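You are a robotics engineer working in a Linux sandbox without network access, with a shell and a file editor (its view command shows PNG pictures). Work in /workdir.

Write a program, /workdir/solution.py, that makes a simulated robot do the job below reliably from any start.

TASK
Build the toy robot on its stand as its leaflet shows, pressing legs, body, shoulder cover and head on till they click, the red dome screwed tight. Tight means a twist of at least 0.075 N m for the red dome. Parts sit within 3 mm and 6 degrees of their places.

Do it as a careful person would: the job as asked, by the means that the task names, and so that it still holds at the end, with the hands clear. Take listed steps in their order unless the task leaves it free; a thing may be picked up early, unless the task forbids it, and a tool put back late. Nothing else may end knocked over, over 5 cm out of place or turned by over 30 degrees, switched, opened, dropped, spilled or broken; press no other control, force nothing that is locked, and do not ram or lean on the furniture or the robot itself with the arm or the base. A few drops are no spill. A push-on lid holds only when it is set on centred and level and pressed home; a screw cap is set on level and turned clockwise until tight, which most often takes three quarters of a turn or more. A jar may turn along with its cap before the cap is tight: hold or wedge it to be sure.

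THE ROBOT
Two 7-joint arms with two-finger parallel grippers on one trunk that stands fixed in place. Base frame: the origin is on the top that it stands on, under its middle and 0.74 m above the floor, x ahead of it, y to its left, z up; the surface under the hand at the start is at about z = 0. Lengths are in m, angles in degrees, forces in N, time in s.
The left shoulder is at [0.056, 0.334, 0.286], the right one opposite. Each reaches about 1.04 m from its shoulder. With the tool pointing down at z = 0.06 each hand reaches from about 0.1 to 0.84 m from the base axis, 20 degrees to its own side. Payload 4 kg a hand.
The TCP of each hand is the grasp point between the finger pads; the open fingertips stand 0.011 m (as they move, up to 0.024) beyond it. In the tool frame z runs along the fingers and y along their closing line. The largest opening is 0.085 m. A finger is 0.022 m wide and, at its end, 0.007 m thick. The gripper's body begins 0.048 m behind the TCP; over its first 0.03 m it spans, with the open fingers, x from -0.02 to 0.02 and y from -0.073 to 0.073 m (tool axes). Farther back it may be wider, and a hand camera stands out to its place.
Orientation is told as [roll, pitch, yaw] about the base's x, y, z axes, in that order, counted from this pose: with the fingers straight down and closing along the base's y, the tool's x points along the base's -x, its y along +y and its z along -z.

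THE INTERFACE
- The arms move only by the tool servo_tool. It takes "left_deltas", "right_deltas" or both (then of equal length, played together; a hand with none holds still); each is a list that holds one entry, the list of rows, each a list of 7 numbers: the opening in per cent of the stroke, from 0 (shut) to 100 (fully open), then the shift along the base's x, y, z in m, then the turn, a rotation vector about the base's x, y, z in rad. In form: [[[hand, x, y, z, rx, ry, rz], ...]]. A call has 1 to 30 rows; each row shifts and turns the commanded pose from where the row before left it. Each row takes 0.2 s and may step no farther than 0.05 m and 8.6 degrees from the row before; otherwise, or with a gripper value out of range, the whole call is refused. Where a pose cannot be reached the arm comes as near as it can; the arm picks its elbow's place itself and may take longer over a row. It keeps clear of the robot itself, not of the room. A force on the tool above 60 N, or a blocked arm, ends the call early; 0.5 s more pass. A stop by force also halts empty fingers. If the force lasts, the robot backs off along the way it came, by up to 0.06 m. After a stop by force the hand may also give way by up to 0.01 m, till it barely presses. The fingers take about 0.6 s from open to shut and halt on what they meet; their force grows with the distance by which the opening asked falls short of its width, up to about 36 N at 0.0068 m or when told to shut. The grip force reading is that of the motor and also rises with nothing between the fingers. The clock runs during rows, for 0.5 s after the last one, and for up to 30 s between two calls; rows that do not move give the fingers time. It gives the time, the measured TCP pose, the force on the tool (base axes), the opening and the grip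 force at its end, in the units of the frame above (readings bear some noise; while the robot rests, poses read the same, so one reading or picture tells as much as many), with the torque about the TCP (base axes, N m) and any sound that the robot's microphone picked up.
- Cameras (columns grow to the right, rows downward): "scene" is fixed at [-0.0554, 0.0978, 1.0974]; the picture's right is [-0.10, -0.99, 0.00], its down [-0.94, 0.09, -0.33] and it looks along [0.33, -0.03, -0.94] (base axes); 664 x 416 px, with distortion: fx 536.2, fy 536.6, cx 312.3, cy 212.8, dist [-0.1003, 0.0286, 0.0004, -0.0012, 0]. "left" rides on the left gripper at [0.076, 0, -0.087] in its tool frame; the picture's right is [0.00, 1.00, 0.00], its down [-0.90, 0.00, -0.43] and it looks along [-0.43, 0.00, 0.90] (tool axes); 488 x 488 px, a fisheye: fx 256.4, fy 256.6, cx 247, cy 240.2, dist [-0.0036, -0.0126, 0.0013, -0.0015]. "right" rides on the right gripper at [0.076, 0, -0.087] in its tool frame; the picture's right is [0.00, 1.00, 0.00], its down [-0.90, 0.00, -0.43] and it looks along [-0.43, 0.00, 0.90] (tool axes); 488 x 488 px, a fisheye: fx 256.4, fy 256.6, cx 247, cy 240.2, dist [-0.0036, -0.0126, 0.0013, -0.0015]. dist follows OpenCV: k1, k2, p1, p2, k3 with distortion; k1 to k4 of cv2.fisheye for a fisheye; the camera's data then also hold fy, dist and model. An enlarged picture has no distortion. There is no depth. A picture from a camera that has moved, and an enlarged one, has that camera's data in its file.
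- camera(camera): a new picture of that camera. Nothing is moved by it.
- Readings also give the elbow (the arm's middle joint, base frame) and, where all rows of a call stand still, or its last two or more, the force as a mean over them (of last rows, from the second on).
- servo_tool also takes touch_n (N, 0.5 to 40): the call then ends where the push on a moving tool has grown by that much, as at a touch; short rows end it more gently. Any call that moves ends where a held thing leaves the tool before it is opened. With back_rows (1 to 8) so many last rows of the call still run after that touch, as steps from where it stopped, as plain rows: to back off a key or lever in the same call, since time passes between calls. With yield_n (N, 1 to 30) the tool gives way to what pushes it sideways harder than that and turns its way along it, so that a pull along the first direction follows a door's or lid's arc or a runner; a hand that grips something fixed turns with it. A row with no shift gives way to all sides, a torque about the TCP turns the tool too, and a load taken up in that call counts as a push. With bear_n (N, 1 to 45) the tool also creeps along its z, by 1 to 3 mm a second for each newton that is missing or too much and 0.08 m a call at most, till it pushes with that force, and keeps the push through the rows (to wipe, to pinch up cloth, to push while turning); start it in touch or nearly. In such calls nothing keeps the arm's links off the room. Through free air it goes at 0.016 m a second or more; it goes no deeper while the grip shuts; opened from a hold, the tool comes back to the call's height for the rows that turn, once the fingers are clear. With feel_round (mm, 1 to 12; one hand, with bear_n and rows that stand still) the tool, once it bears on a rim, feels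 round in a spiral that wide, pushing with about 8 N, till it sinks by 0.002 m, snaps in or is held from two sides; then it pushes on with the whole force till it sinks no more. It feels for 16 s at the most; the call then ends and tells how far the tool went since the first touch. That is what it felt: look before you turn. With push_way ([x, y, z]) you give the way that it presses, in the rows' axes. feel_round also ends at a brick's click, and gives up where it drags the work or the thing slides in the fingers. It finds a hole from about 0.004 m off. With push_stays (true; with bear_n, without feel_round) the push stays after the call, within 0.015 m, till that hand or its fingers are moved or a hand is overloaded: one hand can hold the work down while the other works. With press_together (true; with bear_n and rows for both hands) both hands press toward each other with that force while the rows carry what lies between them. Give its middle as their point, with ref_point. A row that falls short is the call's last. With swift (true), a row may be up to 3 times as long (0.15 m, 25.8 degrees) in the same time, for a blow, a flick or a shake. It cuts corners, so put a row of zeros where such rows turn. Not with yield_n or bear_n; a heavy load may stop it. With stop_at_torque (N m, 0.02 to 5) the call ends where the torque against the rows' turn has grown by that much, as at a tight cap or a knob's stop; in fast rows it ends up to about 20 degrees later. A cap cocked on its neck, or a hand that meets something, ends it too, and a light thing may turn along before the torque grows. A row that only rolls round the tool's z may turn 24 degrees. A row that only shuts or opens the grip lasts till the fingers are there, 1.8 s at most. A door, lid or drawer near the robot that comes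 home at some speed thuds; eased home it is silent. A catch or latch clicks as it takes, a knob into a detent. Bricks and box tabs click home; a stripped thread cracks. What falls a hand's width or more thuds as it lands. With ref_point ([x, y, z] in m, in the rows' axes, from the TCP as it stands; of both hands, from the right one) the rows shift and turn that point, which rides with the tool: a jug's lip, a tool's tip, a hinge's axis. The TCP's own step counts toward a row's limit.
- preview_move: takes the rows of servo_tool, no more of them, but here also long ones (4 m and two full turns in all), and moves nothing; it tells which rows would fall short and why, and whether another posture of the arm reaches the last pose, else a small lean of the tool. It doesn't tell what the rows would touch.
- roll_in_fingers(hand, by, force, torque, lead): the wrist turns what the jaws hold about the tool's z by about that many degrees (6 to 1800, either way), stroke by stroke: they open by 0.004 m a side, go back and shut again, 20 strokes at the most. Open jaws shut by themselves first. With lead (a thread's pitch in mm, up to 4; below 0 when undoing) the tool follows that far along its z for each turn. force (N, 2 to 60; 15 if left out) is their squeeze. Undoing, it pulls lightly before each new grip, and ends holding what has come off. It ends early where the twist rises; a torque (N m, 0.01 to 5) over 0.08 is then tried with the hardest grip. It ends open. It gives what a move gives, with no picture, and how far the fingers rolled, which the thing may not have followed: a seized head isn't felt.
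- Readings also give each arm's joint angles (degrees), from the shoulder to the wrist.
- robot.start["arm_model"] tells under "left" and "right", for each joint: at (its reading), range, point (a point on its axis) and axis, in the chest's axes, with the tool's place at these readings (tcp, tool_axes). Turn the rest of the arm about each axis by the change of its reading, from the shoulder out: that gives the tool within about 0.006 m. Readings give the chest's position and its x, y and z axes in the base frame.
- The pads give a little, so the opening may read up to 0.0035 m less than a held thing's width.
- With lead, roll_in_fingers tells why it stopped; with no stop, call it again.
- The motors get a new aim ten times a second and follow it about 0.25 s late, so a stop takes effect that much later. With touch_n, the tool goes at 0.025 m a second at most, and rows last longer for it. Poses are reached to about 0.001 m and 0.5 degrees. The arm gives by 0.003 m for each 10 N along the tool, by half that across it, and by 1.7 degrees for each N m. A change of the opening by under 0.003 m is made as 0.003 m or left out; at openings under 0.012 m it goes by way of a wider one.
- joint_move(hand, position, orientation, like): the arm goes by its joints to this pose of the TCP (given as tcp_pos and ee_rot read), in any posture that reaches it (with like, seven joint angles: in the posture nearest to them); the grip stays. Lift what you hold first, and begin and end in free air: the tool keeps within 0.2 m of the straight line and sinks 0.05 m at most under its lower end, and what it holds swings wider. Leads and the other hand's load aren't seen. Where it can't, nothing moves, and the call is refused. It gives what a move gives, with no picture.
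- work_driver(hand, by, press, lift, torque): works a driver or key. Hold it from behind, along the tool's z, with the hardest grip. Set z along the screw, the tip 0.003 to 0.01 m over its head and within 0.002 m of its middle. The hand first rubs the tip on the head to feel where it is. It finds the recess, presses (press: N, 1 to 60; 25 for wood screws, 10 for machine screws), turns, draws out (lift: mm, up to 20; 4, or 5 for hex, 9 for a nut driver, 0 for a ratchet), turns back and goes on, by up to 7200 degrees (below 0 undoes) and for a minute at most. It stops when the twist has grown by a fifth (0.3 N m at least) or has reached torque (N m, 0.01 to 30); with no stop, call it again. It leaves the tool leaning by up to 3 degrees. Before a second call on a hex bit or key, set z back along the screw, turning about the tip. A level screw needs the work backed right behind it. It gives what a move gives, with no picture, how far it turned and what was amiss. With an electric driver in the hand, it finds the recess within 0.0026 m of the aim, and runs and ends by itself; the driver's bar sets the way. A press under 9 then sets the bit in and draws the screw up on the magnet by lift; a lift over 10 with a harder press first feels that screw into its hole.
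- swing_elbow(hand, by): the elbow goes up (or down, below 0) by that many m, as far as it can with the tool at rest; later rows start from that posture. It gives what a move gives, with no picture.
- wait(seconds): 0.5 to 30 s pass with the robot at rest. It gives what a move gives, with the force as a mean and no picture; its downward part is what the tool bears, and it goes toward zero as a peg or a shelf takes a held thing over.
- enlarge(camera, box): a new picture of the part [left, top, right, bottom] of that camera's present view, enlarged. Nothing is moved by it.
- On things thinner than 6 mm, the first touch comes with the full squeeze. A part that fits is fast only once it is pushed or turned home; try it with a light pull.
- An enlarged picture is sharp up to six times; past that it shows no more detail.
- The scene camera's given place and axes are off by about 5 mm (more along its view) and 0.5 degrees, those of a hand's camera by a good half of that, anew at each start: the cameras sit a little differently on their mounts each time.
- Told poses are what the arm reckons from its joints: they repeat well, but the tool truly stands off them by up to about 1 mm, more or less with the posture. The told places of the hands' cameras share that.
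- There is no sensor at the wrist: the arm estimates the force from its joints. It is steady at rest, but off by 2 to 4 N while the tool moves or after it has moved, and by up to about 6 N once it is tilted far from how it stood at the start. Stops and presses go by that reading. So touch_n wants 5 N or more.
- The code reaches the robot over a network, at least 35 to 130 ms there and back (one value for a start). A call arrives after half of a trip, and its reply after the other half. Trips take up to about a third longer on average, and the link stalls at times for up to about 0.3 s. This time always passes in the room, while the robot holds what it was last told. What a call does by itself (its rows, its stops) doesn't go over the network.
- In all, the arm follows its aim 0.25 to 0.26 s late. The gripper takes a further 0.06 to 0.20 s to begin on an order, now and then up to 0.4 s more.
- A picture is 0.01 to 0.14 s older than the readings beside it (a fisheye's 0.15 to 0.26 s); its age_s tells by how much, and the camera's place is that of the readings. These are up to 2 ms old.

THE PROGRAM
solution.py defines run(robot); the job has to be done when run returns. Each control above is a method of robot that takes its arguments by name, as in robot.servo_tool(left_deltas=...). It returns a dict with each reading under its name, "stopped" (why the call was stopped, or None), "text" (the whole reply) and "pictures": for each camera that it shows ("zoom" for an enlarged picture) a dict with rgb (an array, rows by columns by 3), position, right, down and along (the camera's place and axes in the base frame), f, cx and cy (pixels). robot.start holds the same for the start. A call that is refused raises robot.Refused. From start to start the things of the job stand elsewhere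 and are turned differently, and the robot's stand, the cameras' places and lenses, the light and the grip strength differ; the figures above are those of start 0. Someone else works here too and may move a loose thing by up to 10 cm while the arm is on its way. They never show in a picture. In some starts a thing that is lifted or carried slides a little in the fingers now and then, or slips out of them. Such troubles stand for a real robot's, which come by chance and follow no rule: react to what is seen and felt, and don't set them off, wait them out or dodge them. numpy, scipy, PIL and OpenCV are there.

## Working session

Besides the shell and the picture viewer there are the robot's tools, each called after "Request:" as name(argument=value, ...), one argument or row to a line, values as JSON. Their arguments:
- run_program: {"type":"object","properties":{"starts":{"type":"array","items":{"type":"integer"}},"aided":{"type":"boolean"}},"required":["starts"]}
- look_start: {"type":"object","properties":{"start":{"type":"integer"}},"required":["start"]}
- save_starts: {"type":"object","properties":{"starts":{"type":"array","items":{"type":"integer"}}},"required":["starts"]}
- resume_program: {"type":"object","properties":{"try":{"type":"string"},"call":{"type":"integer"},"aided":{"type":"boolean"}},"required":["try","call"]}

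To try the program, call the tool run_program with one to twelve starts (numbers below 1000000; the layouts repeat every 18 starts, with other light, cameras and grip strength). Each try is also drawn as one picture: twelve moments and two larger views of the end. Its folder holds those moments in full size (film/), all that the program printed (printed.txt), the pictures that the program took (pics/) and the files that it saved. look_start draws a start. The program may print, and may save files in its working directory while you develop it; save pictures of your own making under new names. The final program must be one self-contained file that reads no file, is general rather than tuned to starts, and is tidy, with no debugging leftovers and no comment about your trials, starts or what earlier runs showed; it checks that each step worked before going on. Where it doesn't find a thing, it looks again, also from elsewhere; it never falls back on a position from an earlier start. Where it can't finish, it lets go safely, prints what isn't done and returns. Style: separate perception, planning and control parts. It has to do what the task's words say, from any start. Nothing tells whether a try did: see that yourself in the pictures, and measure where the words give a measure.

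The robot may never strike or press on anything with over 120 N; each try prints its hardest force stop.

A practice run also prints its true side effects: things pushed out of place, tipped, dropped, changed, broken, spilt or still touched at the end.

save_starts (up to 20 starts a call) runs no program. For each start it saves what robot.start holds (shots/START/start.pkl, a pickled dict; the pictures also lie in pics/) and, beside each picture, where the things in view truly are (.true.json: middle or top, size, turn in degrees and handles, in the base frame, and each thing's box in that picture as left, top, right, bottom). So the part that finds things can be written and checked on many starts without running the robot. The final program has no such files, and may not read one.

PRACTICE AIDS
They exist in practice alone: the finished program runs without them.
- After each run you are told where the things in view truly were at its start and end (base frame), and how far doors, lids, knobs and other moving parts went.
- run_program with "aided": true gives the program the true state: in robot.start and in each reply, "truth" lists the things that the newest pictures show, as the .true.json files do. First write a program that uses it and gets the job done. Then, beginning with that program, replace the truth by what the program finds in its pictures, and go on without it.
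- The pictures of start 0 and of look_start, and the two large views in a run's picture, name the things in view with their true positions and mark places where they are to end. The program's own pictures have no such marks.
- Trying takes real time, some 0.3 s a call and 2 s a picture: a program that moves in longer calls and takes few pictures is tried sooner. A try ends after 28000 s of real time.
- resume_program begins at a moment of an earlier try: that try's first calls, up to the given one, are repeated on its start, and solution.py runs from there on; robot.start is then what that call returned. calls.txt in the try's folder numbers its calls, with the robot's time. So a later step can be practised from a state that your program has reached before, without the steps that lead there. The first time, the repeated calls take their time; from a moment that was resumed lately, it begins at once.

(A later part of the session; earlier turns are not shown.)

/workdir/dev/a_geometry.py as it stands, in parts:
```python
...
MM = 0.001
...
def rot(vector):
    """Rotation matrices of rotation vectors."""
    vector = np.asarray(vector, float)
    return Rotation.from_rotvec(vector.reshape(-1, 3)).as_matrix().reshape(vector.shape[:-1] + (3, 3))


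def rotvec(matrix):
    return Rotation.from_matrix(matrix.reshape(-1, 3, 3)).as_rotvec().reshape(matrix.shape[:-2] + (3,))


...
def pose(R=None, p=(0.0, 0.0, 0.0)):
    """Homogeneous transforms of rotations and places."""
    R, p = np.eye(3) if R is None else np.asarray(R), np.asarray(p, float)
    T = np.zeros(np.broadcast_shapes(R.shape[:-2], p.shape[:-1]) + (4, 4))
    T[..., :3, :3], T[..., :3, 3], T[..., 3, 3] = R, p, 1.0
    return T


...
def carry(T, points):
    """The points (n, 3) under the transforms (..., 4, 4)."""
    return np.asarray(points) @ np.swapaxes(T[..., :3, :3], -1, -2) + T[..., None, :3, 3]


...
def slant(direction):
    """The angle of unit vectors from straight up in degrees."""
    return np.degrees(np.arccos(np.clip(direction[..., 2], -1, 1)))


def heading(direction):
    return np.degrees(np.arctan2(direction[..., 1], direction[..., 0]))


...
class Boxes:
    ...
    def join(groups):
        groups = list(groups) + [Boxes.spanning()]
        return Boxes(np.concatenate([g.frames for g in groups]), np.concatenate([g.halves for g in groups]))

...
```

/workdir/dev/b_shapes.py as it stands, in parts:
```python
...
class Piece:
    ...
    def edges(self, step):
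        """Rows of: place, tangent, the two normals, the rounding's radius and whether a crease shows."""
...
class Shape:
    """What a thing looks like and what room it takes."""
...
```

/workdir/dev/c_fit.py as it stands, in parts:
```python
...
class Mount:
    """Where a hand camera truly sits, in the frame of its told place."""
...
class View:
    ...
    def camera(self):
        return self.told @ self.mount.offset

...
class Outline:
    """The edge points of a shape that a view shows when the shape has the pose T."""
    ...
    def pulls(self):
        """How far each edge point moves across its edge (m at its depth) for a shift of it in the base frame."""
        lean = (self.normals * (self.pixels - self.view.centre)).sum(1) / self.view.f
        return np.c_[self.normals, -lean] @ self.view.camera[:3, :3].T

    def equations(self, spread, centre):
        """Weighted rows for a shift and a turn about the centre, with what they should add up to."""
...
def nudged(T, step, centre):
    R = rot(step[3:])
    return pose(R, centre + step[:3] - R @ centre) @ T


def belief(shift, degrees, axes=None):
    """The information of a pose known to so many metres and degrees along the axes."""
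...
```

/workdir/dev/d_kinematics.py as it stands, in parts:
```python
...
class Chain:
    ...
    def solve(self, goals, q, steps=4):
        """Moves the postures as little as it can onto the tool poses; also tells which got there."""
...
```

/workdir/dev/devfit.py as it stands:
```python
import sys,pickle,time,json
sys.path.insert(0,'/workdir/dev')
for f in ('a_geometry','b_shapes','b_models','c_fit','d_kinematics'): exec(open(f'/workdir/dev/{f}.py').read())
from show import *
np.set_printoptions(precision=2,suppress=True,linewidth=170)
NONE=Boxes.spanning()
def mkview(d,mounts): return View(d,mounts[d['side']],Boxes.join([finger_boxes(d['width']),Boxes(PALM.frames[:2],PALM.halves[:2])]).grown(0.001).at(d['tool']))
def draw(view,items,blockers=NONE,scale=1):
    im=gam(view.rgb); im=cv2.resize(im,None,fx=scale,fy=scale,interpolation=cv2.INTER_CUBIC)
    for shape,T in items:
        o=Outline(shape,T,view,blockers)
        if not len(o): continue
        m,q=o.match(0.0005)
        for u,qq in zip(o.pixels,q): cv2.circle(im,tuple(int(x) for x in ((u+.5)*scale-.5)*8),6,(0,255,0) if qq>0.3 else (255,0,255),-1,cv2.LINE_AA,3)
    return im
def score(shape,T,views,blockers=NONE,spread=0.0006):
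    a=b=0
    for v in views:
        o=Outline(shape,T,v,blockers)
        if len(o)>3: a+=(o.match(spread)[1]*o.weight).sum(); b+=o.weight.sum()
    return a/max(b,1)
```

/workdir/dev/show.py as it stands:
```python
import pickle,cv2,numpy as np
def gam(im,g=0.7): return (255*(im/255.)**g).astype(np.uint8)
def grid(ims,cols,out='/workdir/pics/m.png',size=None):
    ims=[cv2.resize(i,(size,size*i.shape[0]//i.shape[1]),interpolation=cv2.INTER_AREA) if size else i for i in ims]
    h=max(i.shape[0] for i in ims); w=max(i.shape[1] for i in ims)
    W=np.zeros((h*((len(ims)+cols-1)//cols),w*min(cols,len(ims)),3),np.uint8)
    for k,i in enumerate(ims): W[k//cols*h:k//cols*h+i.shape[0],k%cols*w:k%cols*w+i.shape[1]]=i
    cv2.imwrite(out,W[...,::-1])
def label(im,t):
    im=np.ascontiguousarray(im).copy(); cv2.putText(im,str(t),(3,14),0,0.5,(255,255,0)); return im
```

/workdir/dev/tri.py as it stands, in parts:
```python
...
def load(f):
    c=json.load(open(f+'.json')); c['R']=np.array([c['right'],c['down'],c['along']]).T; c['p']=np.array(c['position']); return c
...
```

View /workdir/pics/m.png

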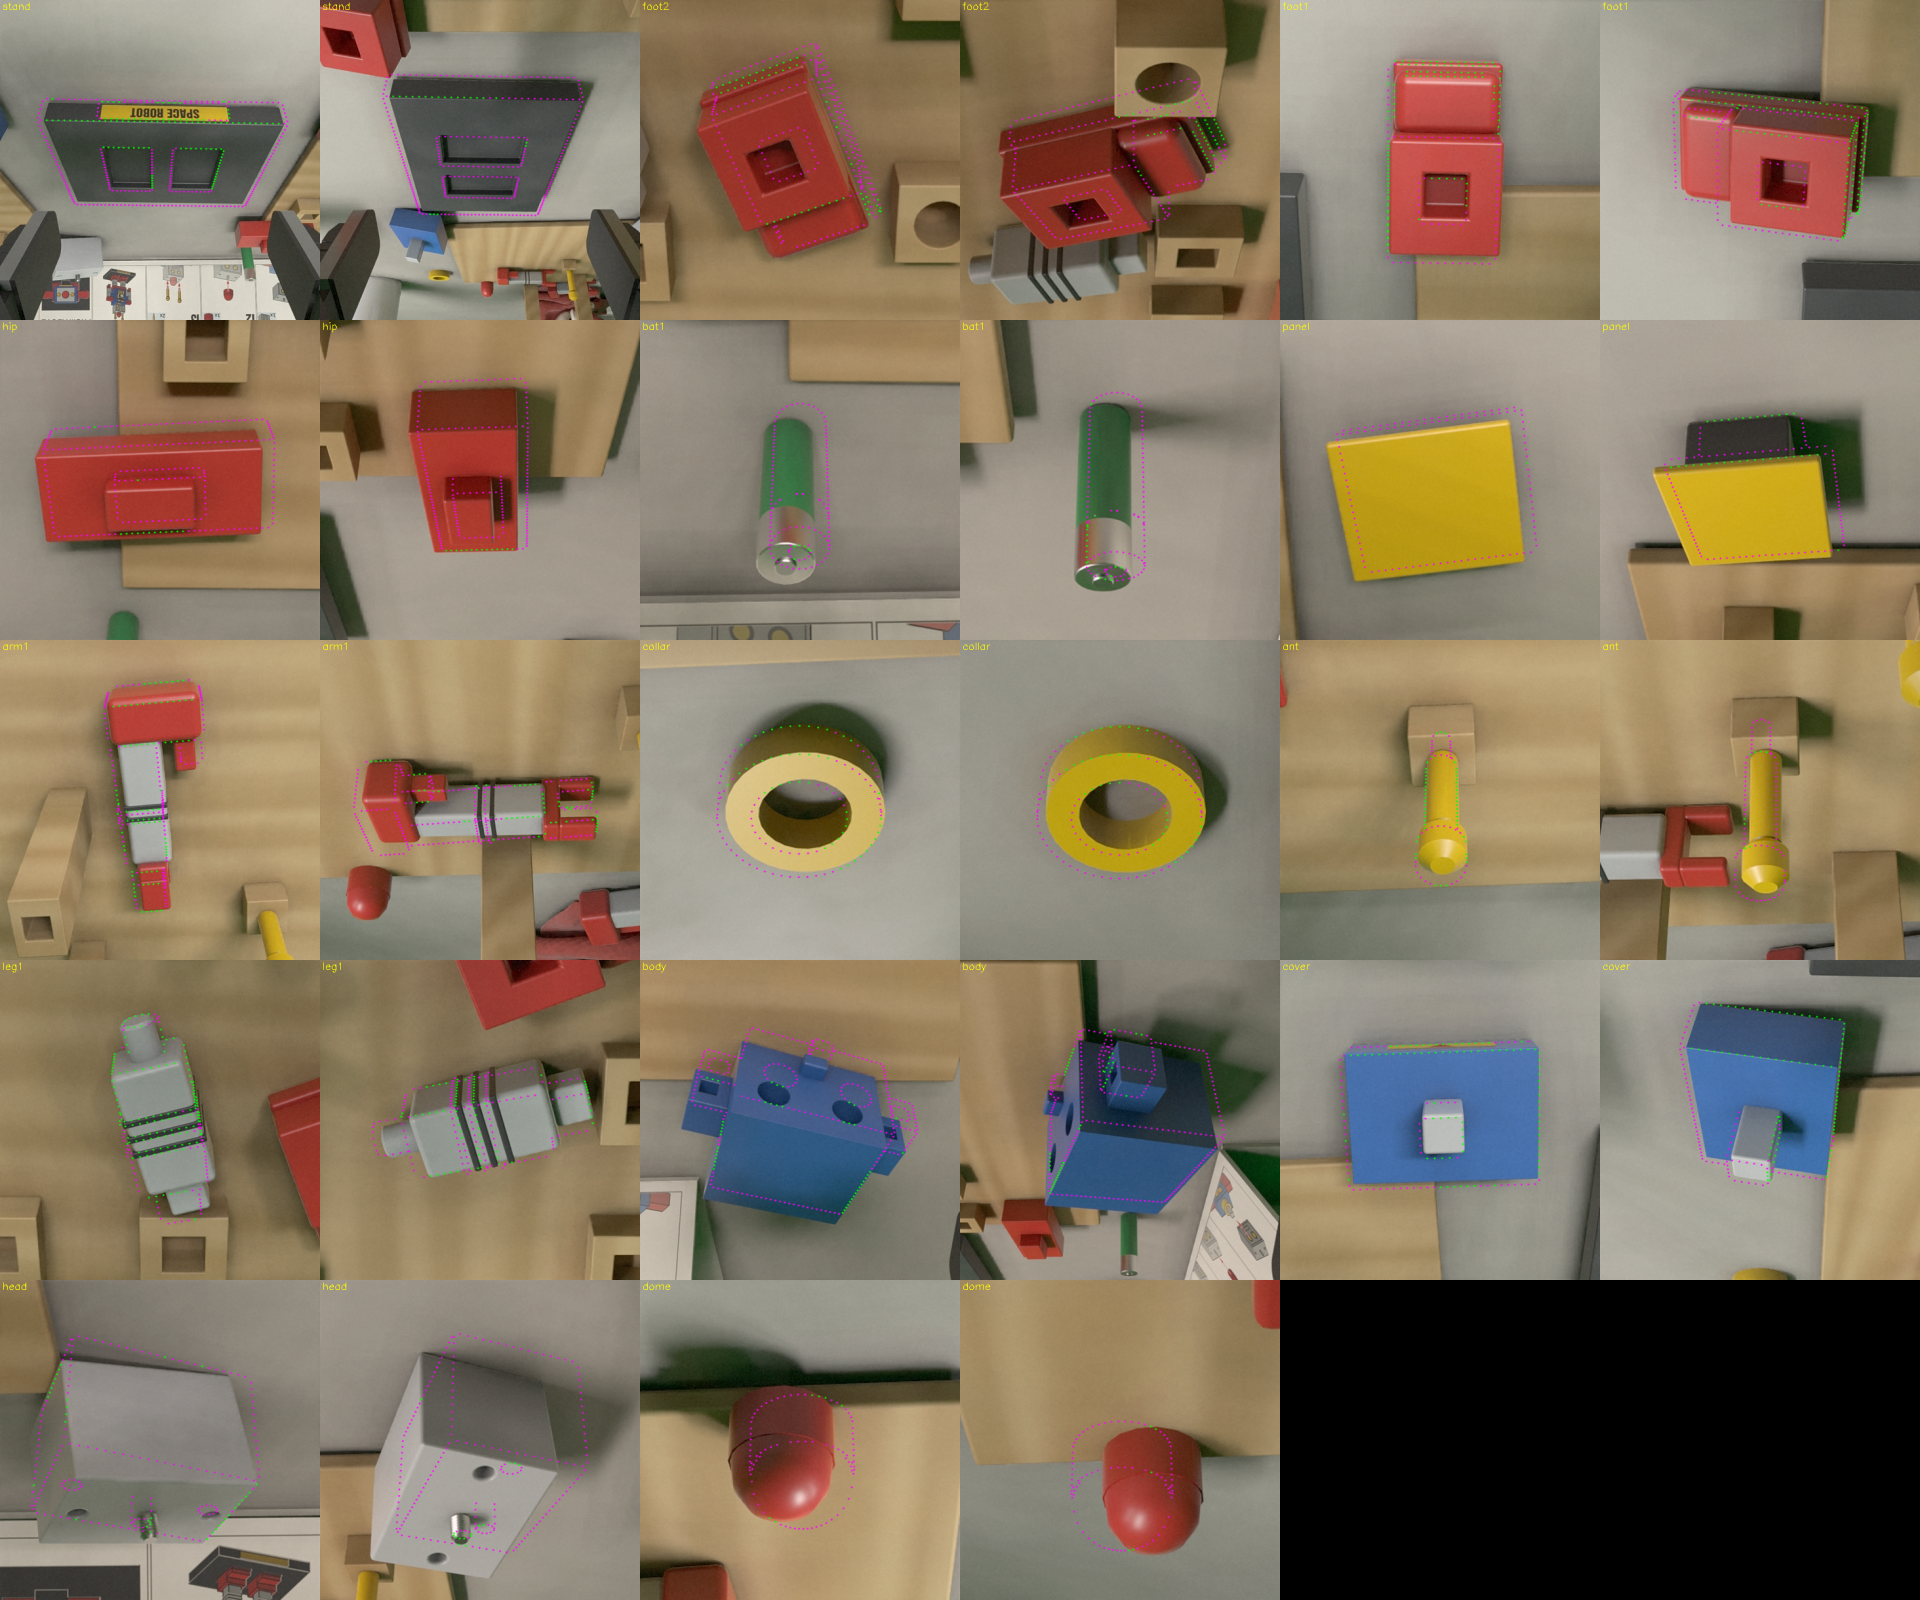

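```bash
cd /workdir; cat >> dev/devfit.py <<'E'
def bundle(items,mounts,spreads,dims=True,jitter=True,verbose=True,dimsig=0.002):
    """items: list of [kind,T,views,(blockers)]; changes SHAPES, mounts and T in place"""
    ms=list(mounts.values()); kinds=sorted(set(i[0] for i in items)); orig={k:[(p.centre.copy(),p.half.copy()) for p in SHAPES[k].pieces] for k in kinds}
    views=list({id(v):v for i in items for v in i[2]}.values()); vi={id(v):k for k,v in enumerate(views)}
    for v in views:
        if not hasattr(v,'jit'): v.jit=np.zeros(3)
    o_it=6*len(ms); o_v=o_it+6*len(items); o=o_v+3*len(views); o_k={}
    for k in kinds: o_k[k]=o; o+=6*len(SHAPES[k].pieces)
    for sp in spreads:
        H=np.zeros((o,o)); g=np.zeros(o); rms=[]
        for n,it in enumerate(items):
            sh=SHAPES[it[0]]; T=it[1]; c=carry(T,[sh.middle])[0]
            H[o_it+6*n:o_it+6*n+6,o_it+6*n:o_it+6*n+6]+=belief(0.01,10.)
            for v in it[2]:
                ol=Outline(sh,T,v,it[3] if len(it)>3 else NONE)
                if len(ol)<4: continue
                rows,b,w=ol.equations(sp,c); pu=ol.pulls()*w[:,None]; Rc=v.camera[:3,:3]
                J=np.zeros((len(b),o)); m=ms.index(v.mount)
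                J[:,6*m:6*m+6]=-np.c_[pu@Rc,np.cross(ol.points-v.eye,pu)@Rc]
                J[:,o_it+6*n:o_it+6*n+6]=rows; k=o_v+3*vi[id(v)]; J[:,k:k+3]=-pu
                pl=pu@T[:3,:3]; pc=sh.edges['piece'][ol.index]
                for j,p in enumerate(sh.pieces):
                    s=pc==j; k=o_k[it[0]]+6*j
                    rel=(ol.local[s]-p.centre)/np.maximum(p.half,1e-6)
                    if not p.circular: rel=np.sign(rel)*(np.abs(ol.local[s]-p.centre)>p.half-p.bevel-1e-5)*(np.abs(sh.edges['tangent'][ol.index][s])<.5)
                    J[s,k:k+3]=pl[s]; J[s,k+3:k+6]=pl[s]*rel*(p.half>1e-6)
                nz=np.nonzero(np.abs(J).sum(0))[0]; H[np.ix_(nz,nz)]+=J[:,nz].T@J[:,nz]; g[nz]+=J[:,nz].T@b; rms.append(((b*b).sum(),(w*w).sum()))
        for m,mo in enumerate(ms):
            B=belief(0.004,0.5); H[6*m:6*m+6,6*m:6*m+6]+=B; g[6*m:6*m+6]-=B@np.r_[mo.offset[:3,3],rotvec(mo.offset[:3,:3])]
        for k,v in enumerate(views):
            w=1/(0.0003 if jitter else 1e-6)**2; i=np.arange(o_v+3*k,o_v+3*k+3); H[i,i]+=w; g[i]-=w*v.jit
        for kd in kinds:
            for j,p in enumerate(SHAPES[kd].pieces):
                k=o_k[kd]+6*j; i=np.arange(k,k+6); w=np.ones(6)/(dimsig if dims else 1e-7)**2
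                if j==0: w[:3]=1e14
                H[i,i]+=w; g[i]-=w*np.r_[p.centre-orig[kd][j][0],p.half-orig[kd][j][1]]
                if p.circular:
                    ax=[0,1] if p.face is None else [a for a in range(3) if p.face[a]==0]; a,b=k+3+ax[0],k+3+ax[1]
                    H[a,a]+=1e13;H[b,b]+=1e13;H[a,b]-=1e13;H[b,a]-=1e13
        x=np.linalg.solve(H,g)
        for m,mo in enumerate(ms): mo.offset=mo.offset@pose(rot(x[6*m+3:6*m+6]),x[6*m:6*m+3])
        for n,it in enumerate(items): it[1]=nudged(it[1],x[o_it+6*n:o_it+6*n+6],carry(it[1],[SHAPES[it[0]].middle])[0])
        for k,v in enumerate(views): d=x[o_v+3*k:o_v+3*k+3]; v.jit+=d; v.told[:3,3]+=d
        if dims:
            for kd in kinds:
                ps=SHAPES[kd].pieces
                for j,p in enumerate(ps):
                    k=o_k[kd]+6*j; p.centre=p.centre+x[k:k+3]; p.half=np.abs(p.half+x[k+3:k+6]*(p.half>1e-6))
                SHAPES[kd]=Shape(*ps,step=SHAPES[kd].step/MM)
    r=np.array(rms).sum(0)
    if verbose: print('rms mm',1000*np.sqrt(r[0]/r[1]),'jit',1000*np.std([v.jit for v in views],0),[np.r_[m.offset[:3,3]*1000,np.degrees(rotvec(m.offset[:3,:3]))] for m in ms])
    sig=np.sqrt(np.diag(np.linalg.inv(H))); return {k:sig[o_k[k]:o_k[k]+6*len(SHAPES[k].pieces)].reshape(-1,6) for k in kinds}
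def report(sig):
    for k,s in sig.items():
        print(k)
        for p,ss in zip(SHAPES[k].pieces,s):
            print('   ','mark' if p.face is not None else 'post' if p.circular else 'blck',' | '.join(f'{(c-h)*1e3:6.1f} {(c+h)*1e3:6.1f} ({2e3*h:5.1f}){"?" if max(a,b)>0.0004 else " "}' for c,h,a,b in zip(p.centre,p.half,ss[:3],ss[3:])))
E
cat > /tmp/t.py <<'E'
exec(open('/workdir/dev/devfit.py').read())
D=pickle.load(open('/workdir/runs/006_start0/out.pkl','rb'))
mounts={'left':Mount(),'right':Mount()}
V={}
for d in D:
    if d['name']!='wide': V.setdefault(d['name'],[]).append(mkview(d,mounts))
init=pickle.load(open('/tmp/init.pkl','rb'))
items={n:[k,T,V[n]] for n,(k,T) in init.items()}
bundle([items[n] for n in ('stand','hip','panel','collar','cover','bat1')],mounts,np.geomspace(0.004,0.0005,12),False,False)
for n,it in items.items():
    best=[]
    for tr in range(12 if n=='head' else 1):
        T=it[1] if tr==0 else nudged(it[1],np.random.randn(6)*[.003,.003,.003,.15,.15,.1],carry(it[1],[SHAPES[it[0]].middle])[0])
        T=fit(SHAPES[it[0]],T,it[2],NONE,0.005)[0]; best.append((score(SHAPES[it[0]],T,it[2],spread=0.0015),tr,T))
    it[1]=max(best)[2]
sig=bundle(list(items.values()),mounts,list(np.geomspace(0.002,0.0004,16))+[0.0003]*4)
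report(sig)
for n,it in items.items(): print(n,carry(it[1],[SHAPES[it[0]].middle])[0]*1000,heading(it[1][:3,0]).round(1),slant(it[1][:3,2]).round(1))
pickle.dump(({n:it[:2] for n,it in items.items()},{k:m.offset for k,m in mounts.items()}),open('/tmp/fit0.pkl','wb'))
grid([label(draw(V[n][k],[(SHAPES[it[0]],it[1])]),n) for n,it in items.items() for k in (0,-1) if n in ('foot2','arm1','leg1','body','head','dome','ant','panel')],4,size=420)
E
python3 /tmp/t.py
```

```text
rms mm 0.24819069866685334 jit [0. 0. 0.] [array([ 3.48, -4.35, -2.47, -0.32,  0.08, -0.11]), array([-2.2 , -1.58, -7.22, -0.58,  0.23,  0.06])]
rms mm 0.12149548067947519 jit [0.22 0.17 0.18] [array([ 3.4 , -3.22, -0.65,  0.03,  0.11, -0.16]), array([-1.64, -1.47, -6.28, -0.5 ,  0.12,  0.02])]
antenna
    post   -3.9    3.9 (  7.8)  |   -3.9    3.9 (  7.8)  |    3.8    8.2 (  4.3) 
    post   -4.3    3.9 (  8.1)  |   -4.0    4.2 (  8.1)  |    8.7   42.0 ( 33.3)?
    post   -6.1    5.7 ( 11.8)  |   -5.8    6.0 ( 11.8)  |   38.3   47.7 (  9.5) 
arm
    blck   -7.7   25.7 ( 33.3)  |  -10.4   10.4 ( 20.8)  |   73.4   90.6 ( 17.3) 
    blck   -6.0   10.1 ( 16.1)  |   -8.3    7.5 ( 15.8)  |   19.6   73.9 ( 54.4) 
    blck   14.9   22.8 (  7.8)  |   -4.6    3.4 (  8.0)  |   59.2   72.3 ( 13.1) 
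    blck   -4.1    8.2 ( 12.3)  |  -10.3   11.4 ( 21.7)  |   15.0   19.5 (  4.5)?
    blck   -4.1    7.5 ( 11.6)  |  -12.1   -0.1 ( 12.0)  |    1.2   15.2 ( 14.0)?
    blck   -3.9    8.1 ( 12.0)  |    6.5   11.8 (  5.3)  |    1.3   14.6 ( 13.3)?
    blck   -5.8   10.0 ( 15.9)  |   -8.3    9.5 ( 17.9)  |   42.7   45.7 (  2.9) 
    blck   -5.9   10.0 ( 16.0)  |   -9.3   10.0 ( 19.2)  |   46.2   46.3 (  0.1) 
battery
    post   -6.8    6.8 ( 13.7)  |   -6.8    6.8 ( 13.7)  |    0.6   36.4 ( 35.8) 
    post   -6.8    6.9 ( 13.7)  |   -6.9    6.8 ( 13.7)  |   36.3   49.4 ( 13.1) 
    post   -2.7    2.7 (  5.4)  |   -2.8    2.6 (  5.4)  |   47.5   51.4 (  3.9)?
body
    blck  -35.1   35.1 ( 70.2)  |  -25.1   25.1 ( 50.2)  |    0.9   63.1 ( 62.1) 
    blck   -5.9    6.0 ( 11.9)  |  -17.7  -10.4 (  7.3)  |   62.9   71.0 (  8.1)?
    blck  -53.1  -35.0 ( 18.1)? |  -11.1   10.9 ( 21.9)  |   31.1   51.0 ( 19.9) 
    blck   35.0   53.0 ( 18.0)? |  -10.6   10.9 ( 21.6)  |   31.2   51.3 ( 20.1) 
    mark  -50.4  -40.4 ( 10.0)? |   -6.4    0.3 (  6.6)? |   54.6   54.6 (  0.0)?
    mark   40.2   52.8 ( 12.6)? |   -3.7    2.8 (  6.5)? |   56.6   56.6 (  0.0)?
    mark  -24.9  -10.1 ( 14.9)  |   -0.4   14.4 ( 14.9)  |   63.2   63.2 (  0.0)?
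    mark   10.9   25.8 ( 14.9)? |   -2.5   12.5 ( 14.9)? |   63.9   63.9 (  0.0)?
    mark  -15.5   15.3 ( 30.8)? |   -7.9    8.7 ( 16.6)? |    0.7    0.7 (  0.0)?
collar
    post  -17.9   17.9 ( 35.9)  |  -17.9   17.9 ( 35.9)  |    0.0   10.0 ( 10.0) 
    mark  -10.4   10.4 ( 20.8)  |  -10.4   10.4 ( 20.8)  |   10.0   10.0 (  0.0)?
    mark  -10.5   10.5 ( 21.0)? |  -10.5   10.5 ( 21.0)? |    0.0    0.0 (  0.0)?
cover
    blck  -34.9   34.9 ( 69.9)  |  -24.9   24.9 ( 49.7)  |    0.0   20.0 ( 20.0) 
    blck   -6.9    6.9 ( 13.9)  |   -7.0    6.8 ( 13.8)  |   20.0   41.9 ( 21.9)?
    mark  -20.0   20.0 ( 40.0)? |  -25.0  -25.0 (  0.0)? |    5.0   15.0 ( 10.0)?
dome
    post  -11.3   11.3 ( 22.6)  |  -11.3   11.3 ( 22.6)  |   -0.1   12.1 ( 12.1) 
    post  -10.4   10.3 ( 20.7)  |  -10.3   10.4 ( 20.7)  |    9.8   24.7 ( 14.9)?
foot
    blck  -15.8   15.8 ( 31.7)  |  -27.9   27.9 ( 55.8)  |   -0.4    8.4 (  8.7) 
    blck  -15.8   16.0 ( 31.9)  |   -7.9   25.9 ( 33.8)  |    8.2   23.5 ( 15.3) 
    blck  -14.9   15.1 ( 30.0)  |  -25.6   -9.9 ( 15.7)  |    7.3   14.3 (  7.0) 
    mark   -6.5    6.6 ( 13.0)  |    1.4   14.5 ( 13.1)  |   23.5   23.5 (  0.0)?
head
    blck  -28.0   28.0 ( 56.0)  |  -20.8   20.8 ( 41.6)  |   -0.1   40.1 ( 40.2) 
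    post   -2.6    2.1 (  4.8)  |   -2.3    2.4 (  4.8)  |   39.1   48.2 (  9.1)?
    mark  -25.0  -19.0 (  6.0)? |   -3.0    3.0 (  6.0)? |   40.0   40.0 (  0.0)?
    mark   19.0   25.0 (  6.0)? |   -3.0    3.0 (  6.0)? |   40.0   40.0 (  0.0)?
    mark  -18.1   -6.2 ( 11.9)  |  -21.3  -21.3 (  0.0)? |   19.6   31.5 ( 11.9)?
    mark    6.2   18.1 ( 11.9)  |  -20.7  -20.7 (  0.0)? |   19.2   31.1 ( 11.9)?
    mark  -14.1   14.2 ( 28.2)  |  -21.3  -21.3 (  0.0)? |    7.8   14.3 (  6.6)?
hip
    blck  -38.8   38.8 ( 77.7)  |  -16.8   16.8 ( 33.7)  |    1.0   19.0 ( 18.0) 
    blck  -15.1   14.8 ( 29.9)  |   -8.1    8.2 ( 16.3)  |   19.1   28.4 (  9.4) 
    mark  -29.5  -18.5 ( 11.0)? |   -5.5    5.5 ( 11.0)? |    0.0    0.0 (  0.0)?
    mark   18.5   29.5 ( 11.0)? |   -5.5    5.5 ( 11.0)? |    0.0    0.0 (  0.0)?
leg
    blck  -10.4   10.4 ( 20.8)  |  -11.0   11.0 ( 22.0)  |   12.1   51.9 ( 39.9) 
    blck   -6.1    6.0 ( 12.1)  |   -5.6    6.4 ( 12.0)  |    1.0   11.8 ( 10.8) 
    post   -4.9    4.9 (  9.8)  |   -4.1    5.6 (  9.8)  |   51.9   63.0 ( 11.1)?
    blck  -10.9   10.2 ( 21.1)  |  -10.7   11.4 ( 22.1)  |   25.9   27.9 (  2.0) 
    blck  -11.0   11.0 ( 21.9)  |  -10.2   11.4 ( 21.6)  |   31.0   32.9 (  2.0) 
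    blck  -10.2   10.9 ( 21.2)  |  -10.2   11.5 ( 21.7)  |   36.0   38.0 (  2.0) 
panel
    blck  -22.1   22.1 ( 44.1)  |   -3.0   -0.0 (  2.9)  |   -0.0   50.0 ( 50.1) 
    blck  -14.0   13.9 ( 27.9)  |  -17.8   -3.0 ( 14.8)? |   29.0   49.1 ( 20.0) 
stand
    blck  -74.8   74.8 (149.6)? |  -54.7   54.7 (109.5)  |    0.1   17.9 ( 17.8) 
    mark  -41.4   -7.6 ( 33.7)  |  -28.9   28.8 ( 57.7)  |   17.9   17.9 (  0.0)?
    mark    7.0   41.0 ( 34.0)? |  -29.0   29.0 ( 58.0)? |   18.0   18.0 (  0.0)?
    mark  -40.3   40.2 ( 80.5)? |  -54.8  -54.8 (  0.0)? |    2.1   16.4 ( 14.2)?
stand [259.41 103.32   7.89] -91.3 0.1
foot2 [305.66 355.25  20.12] 111.0 0.1
foot1 [193.99 224.66  16.63] -91.3 12.8
hip [389.59 226.83  21.84] -87.1 0.3
bat1 [464.85 215.4   24.93] 90.6 0.1
panel [251.33 517.59   8.11] -172.4 90.2
arm1 [ 330.04 -204.62   19.47] 95.3 91.7
collar [ 187.16 -258.14    4.72] 54.2 0.4
ant [ 386.89 -159.52   39.68] -8.8 0.1
leg1 [287.   298.94  18.34] -74.5 90.1
body [453.57 392.13  32.73] -108.6 86.3
cover [188.83 -34.44  24.68] -88.2 10.9
head [457.55  -1.92  28.44] 69.4 10.3
dome [ 270.66 -292.99   20.82] -17.1 0.1
```

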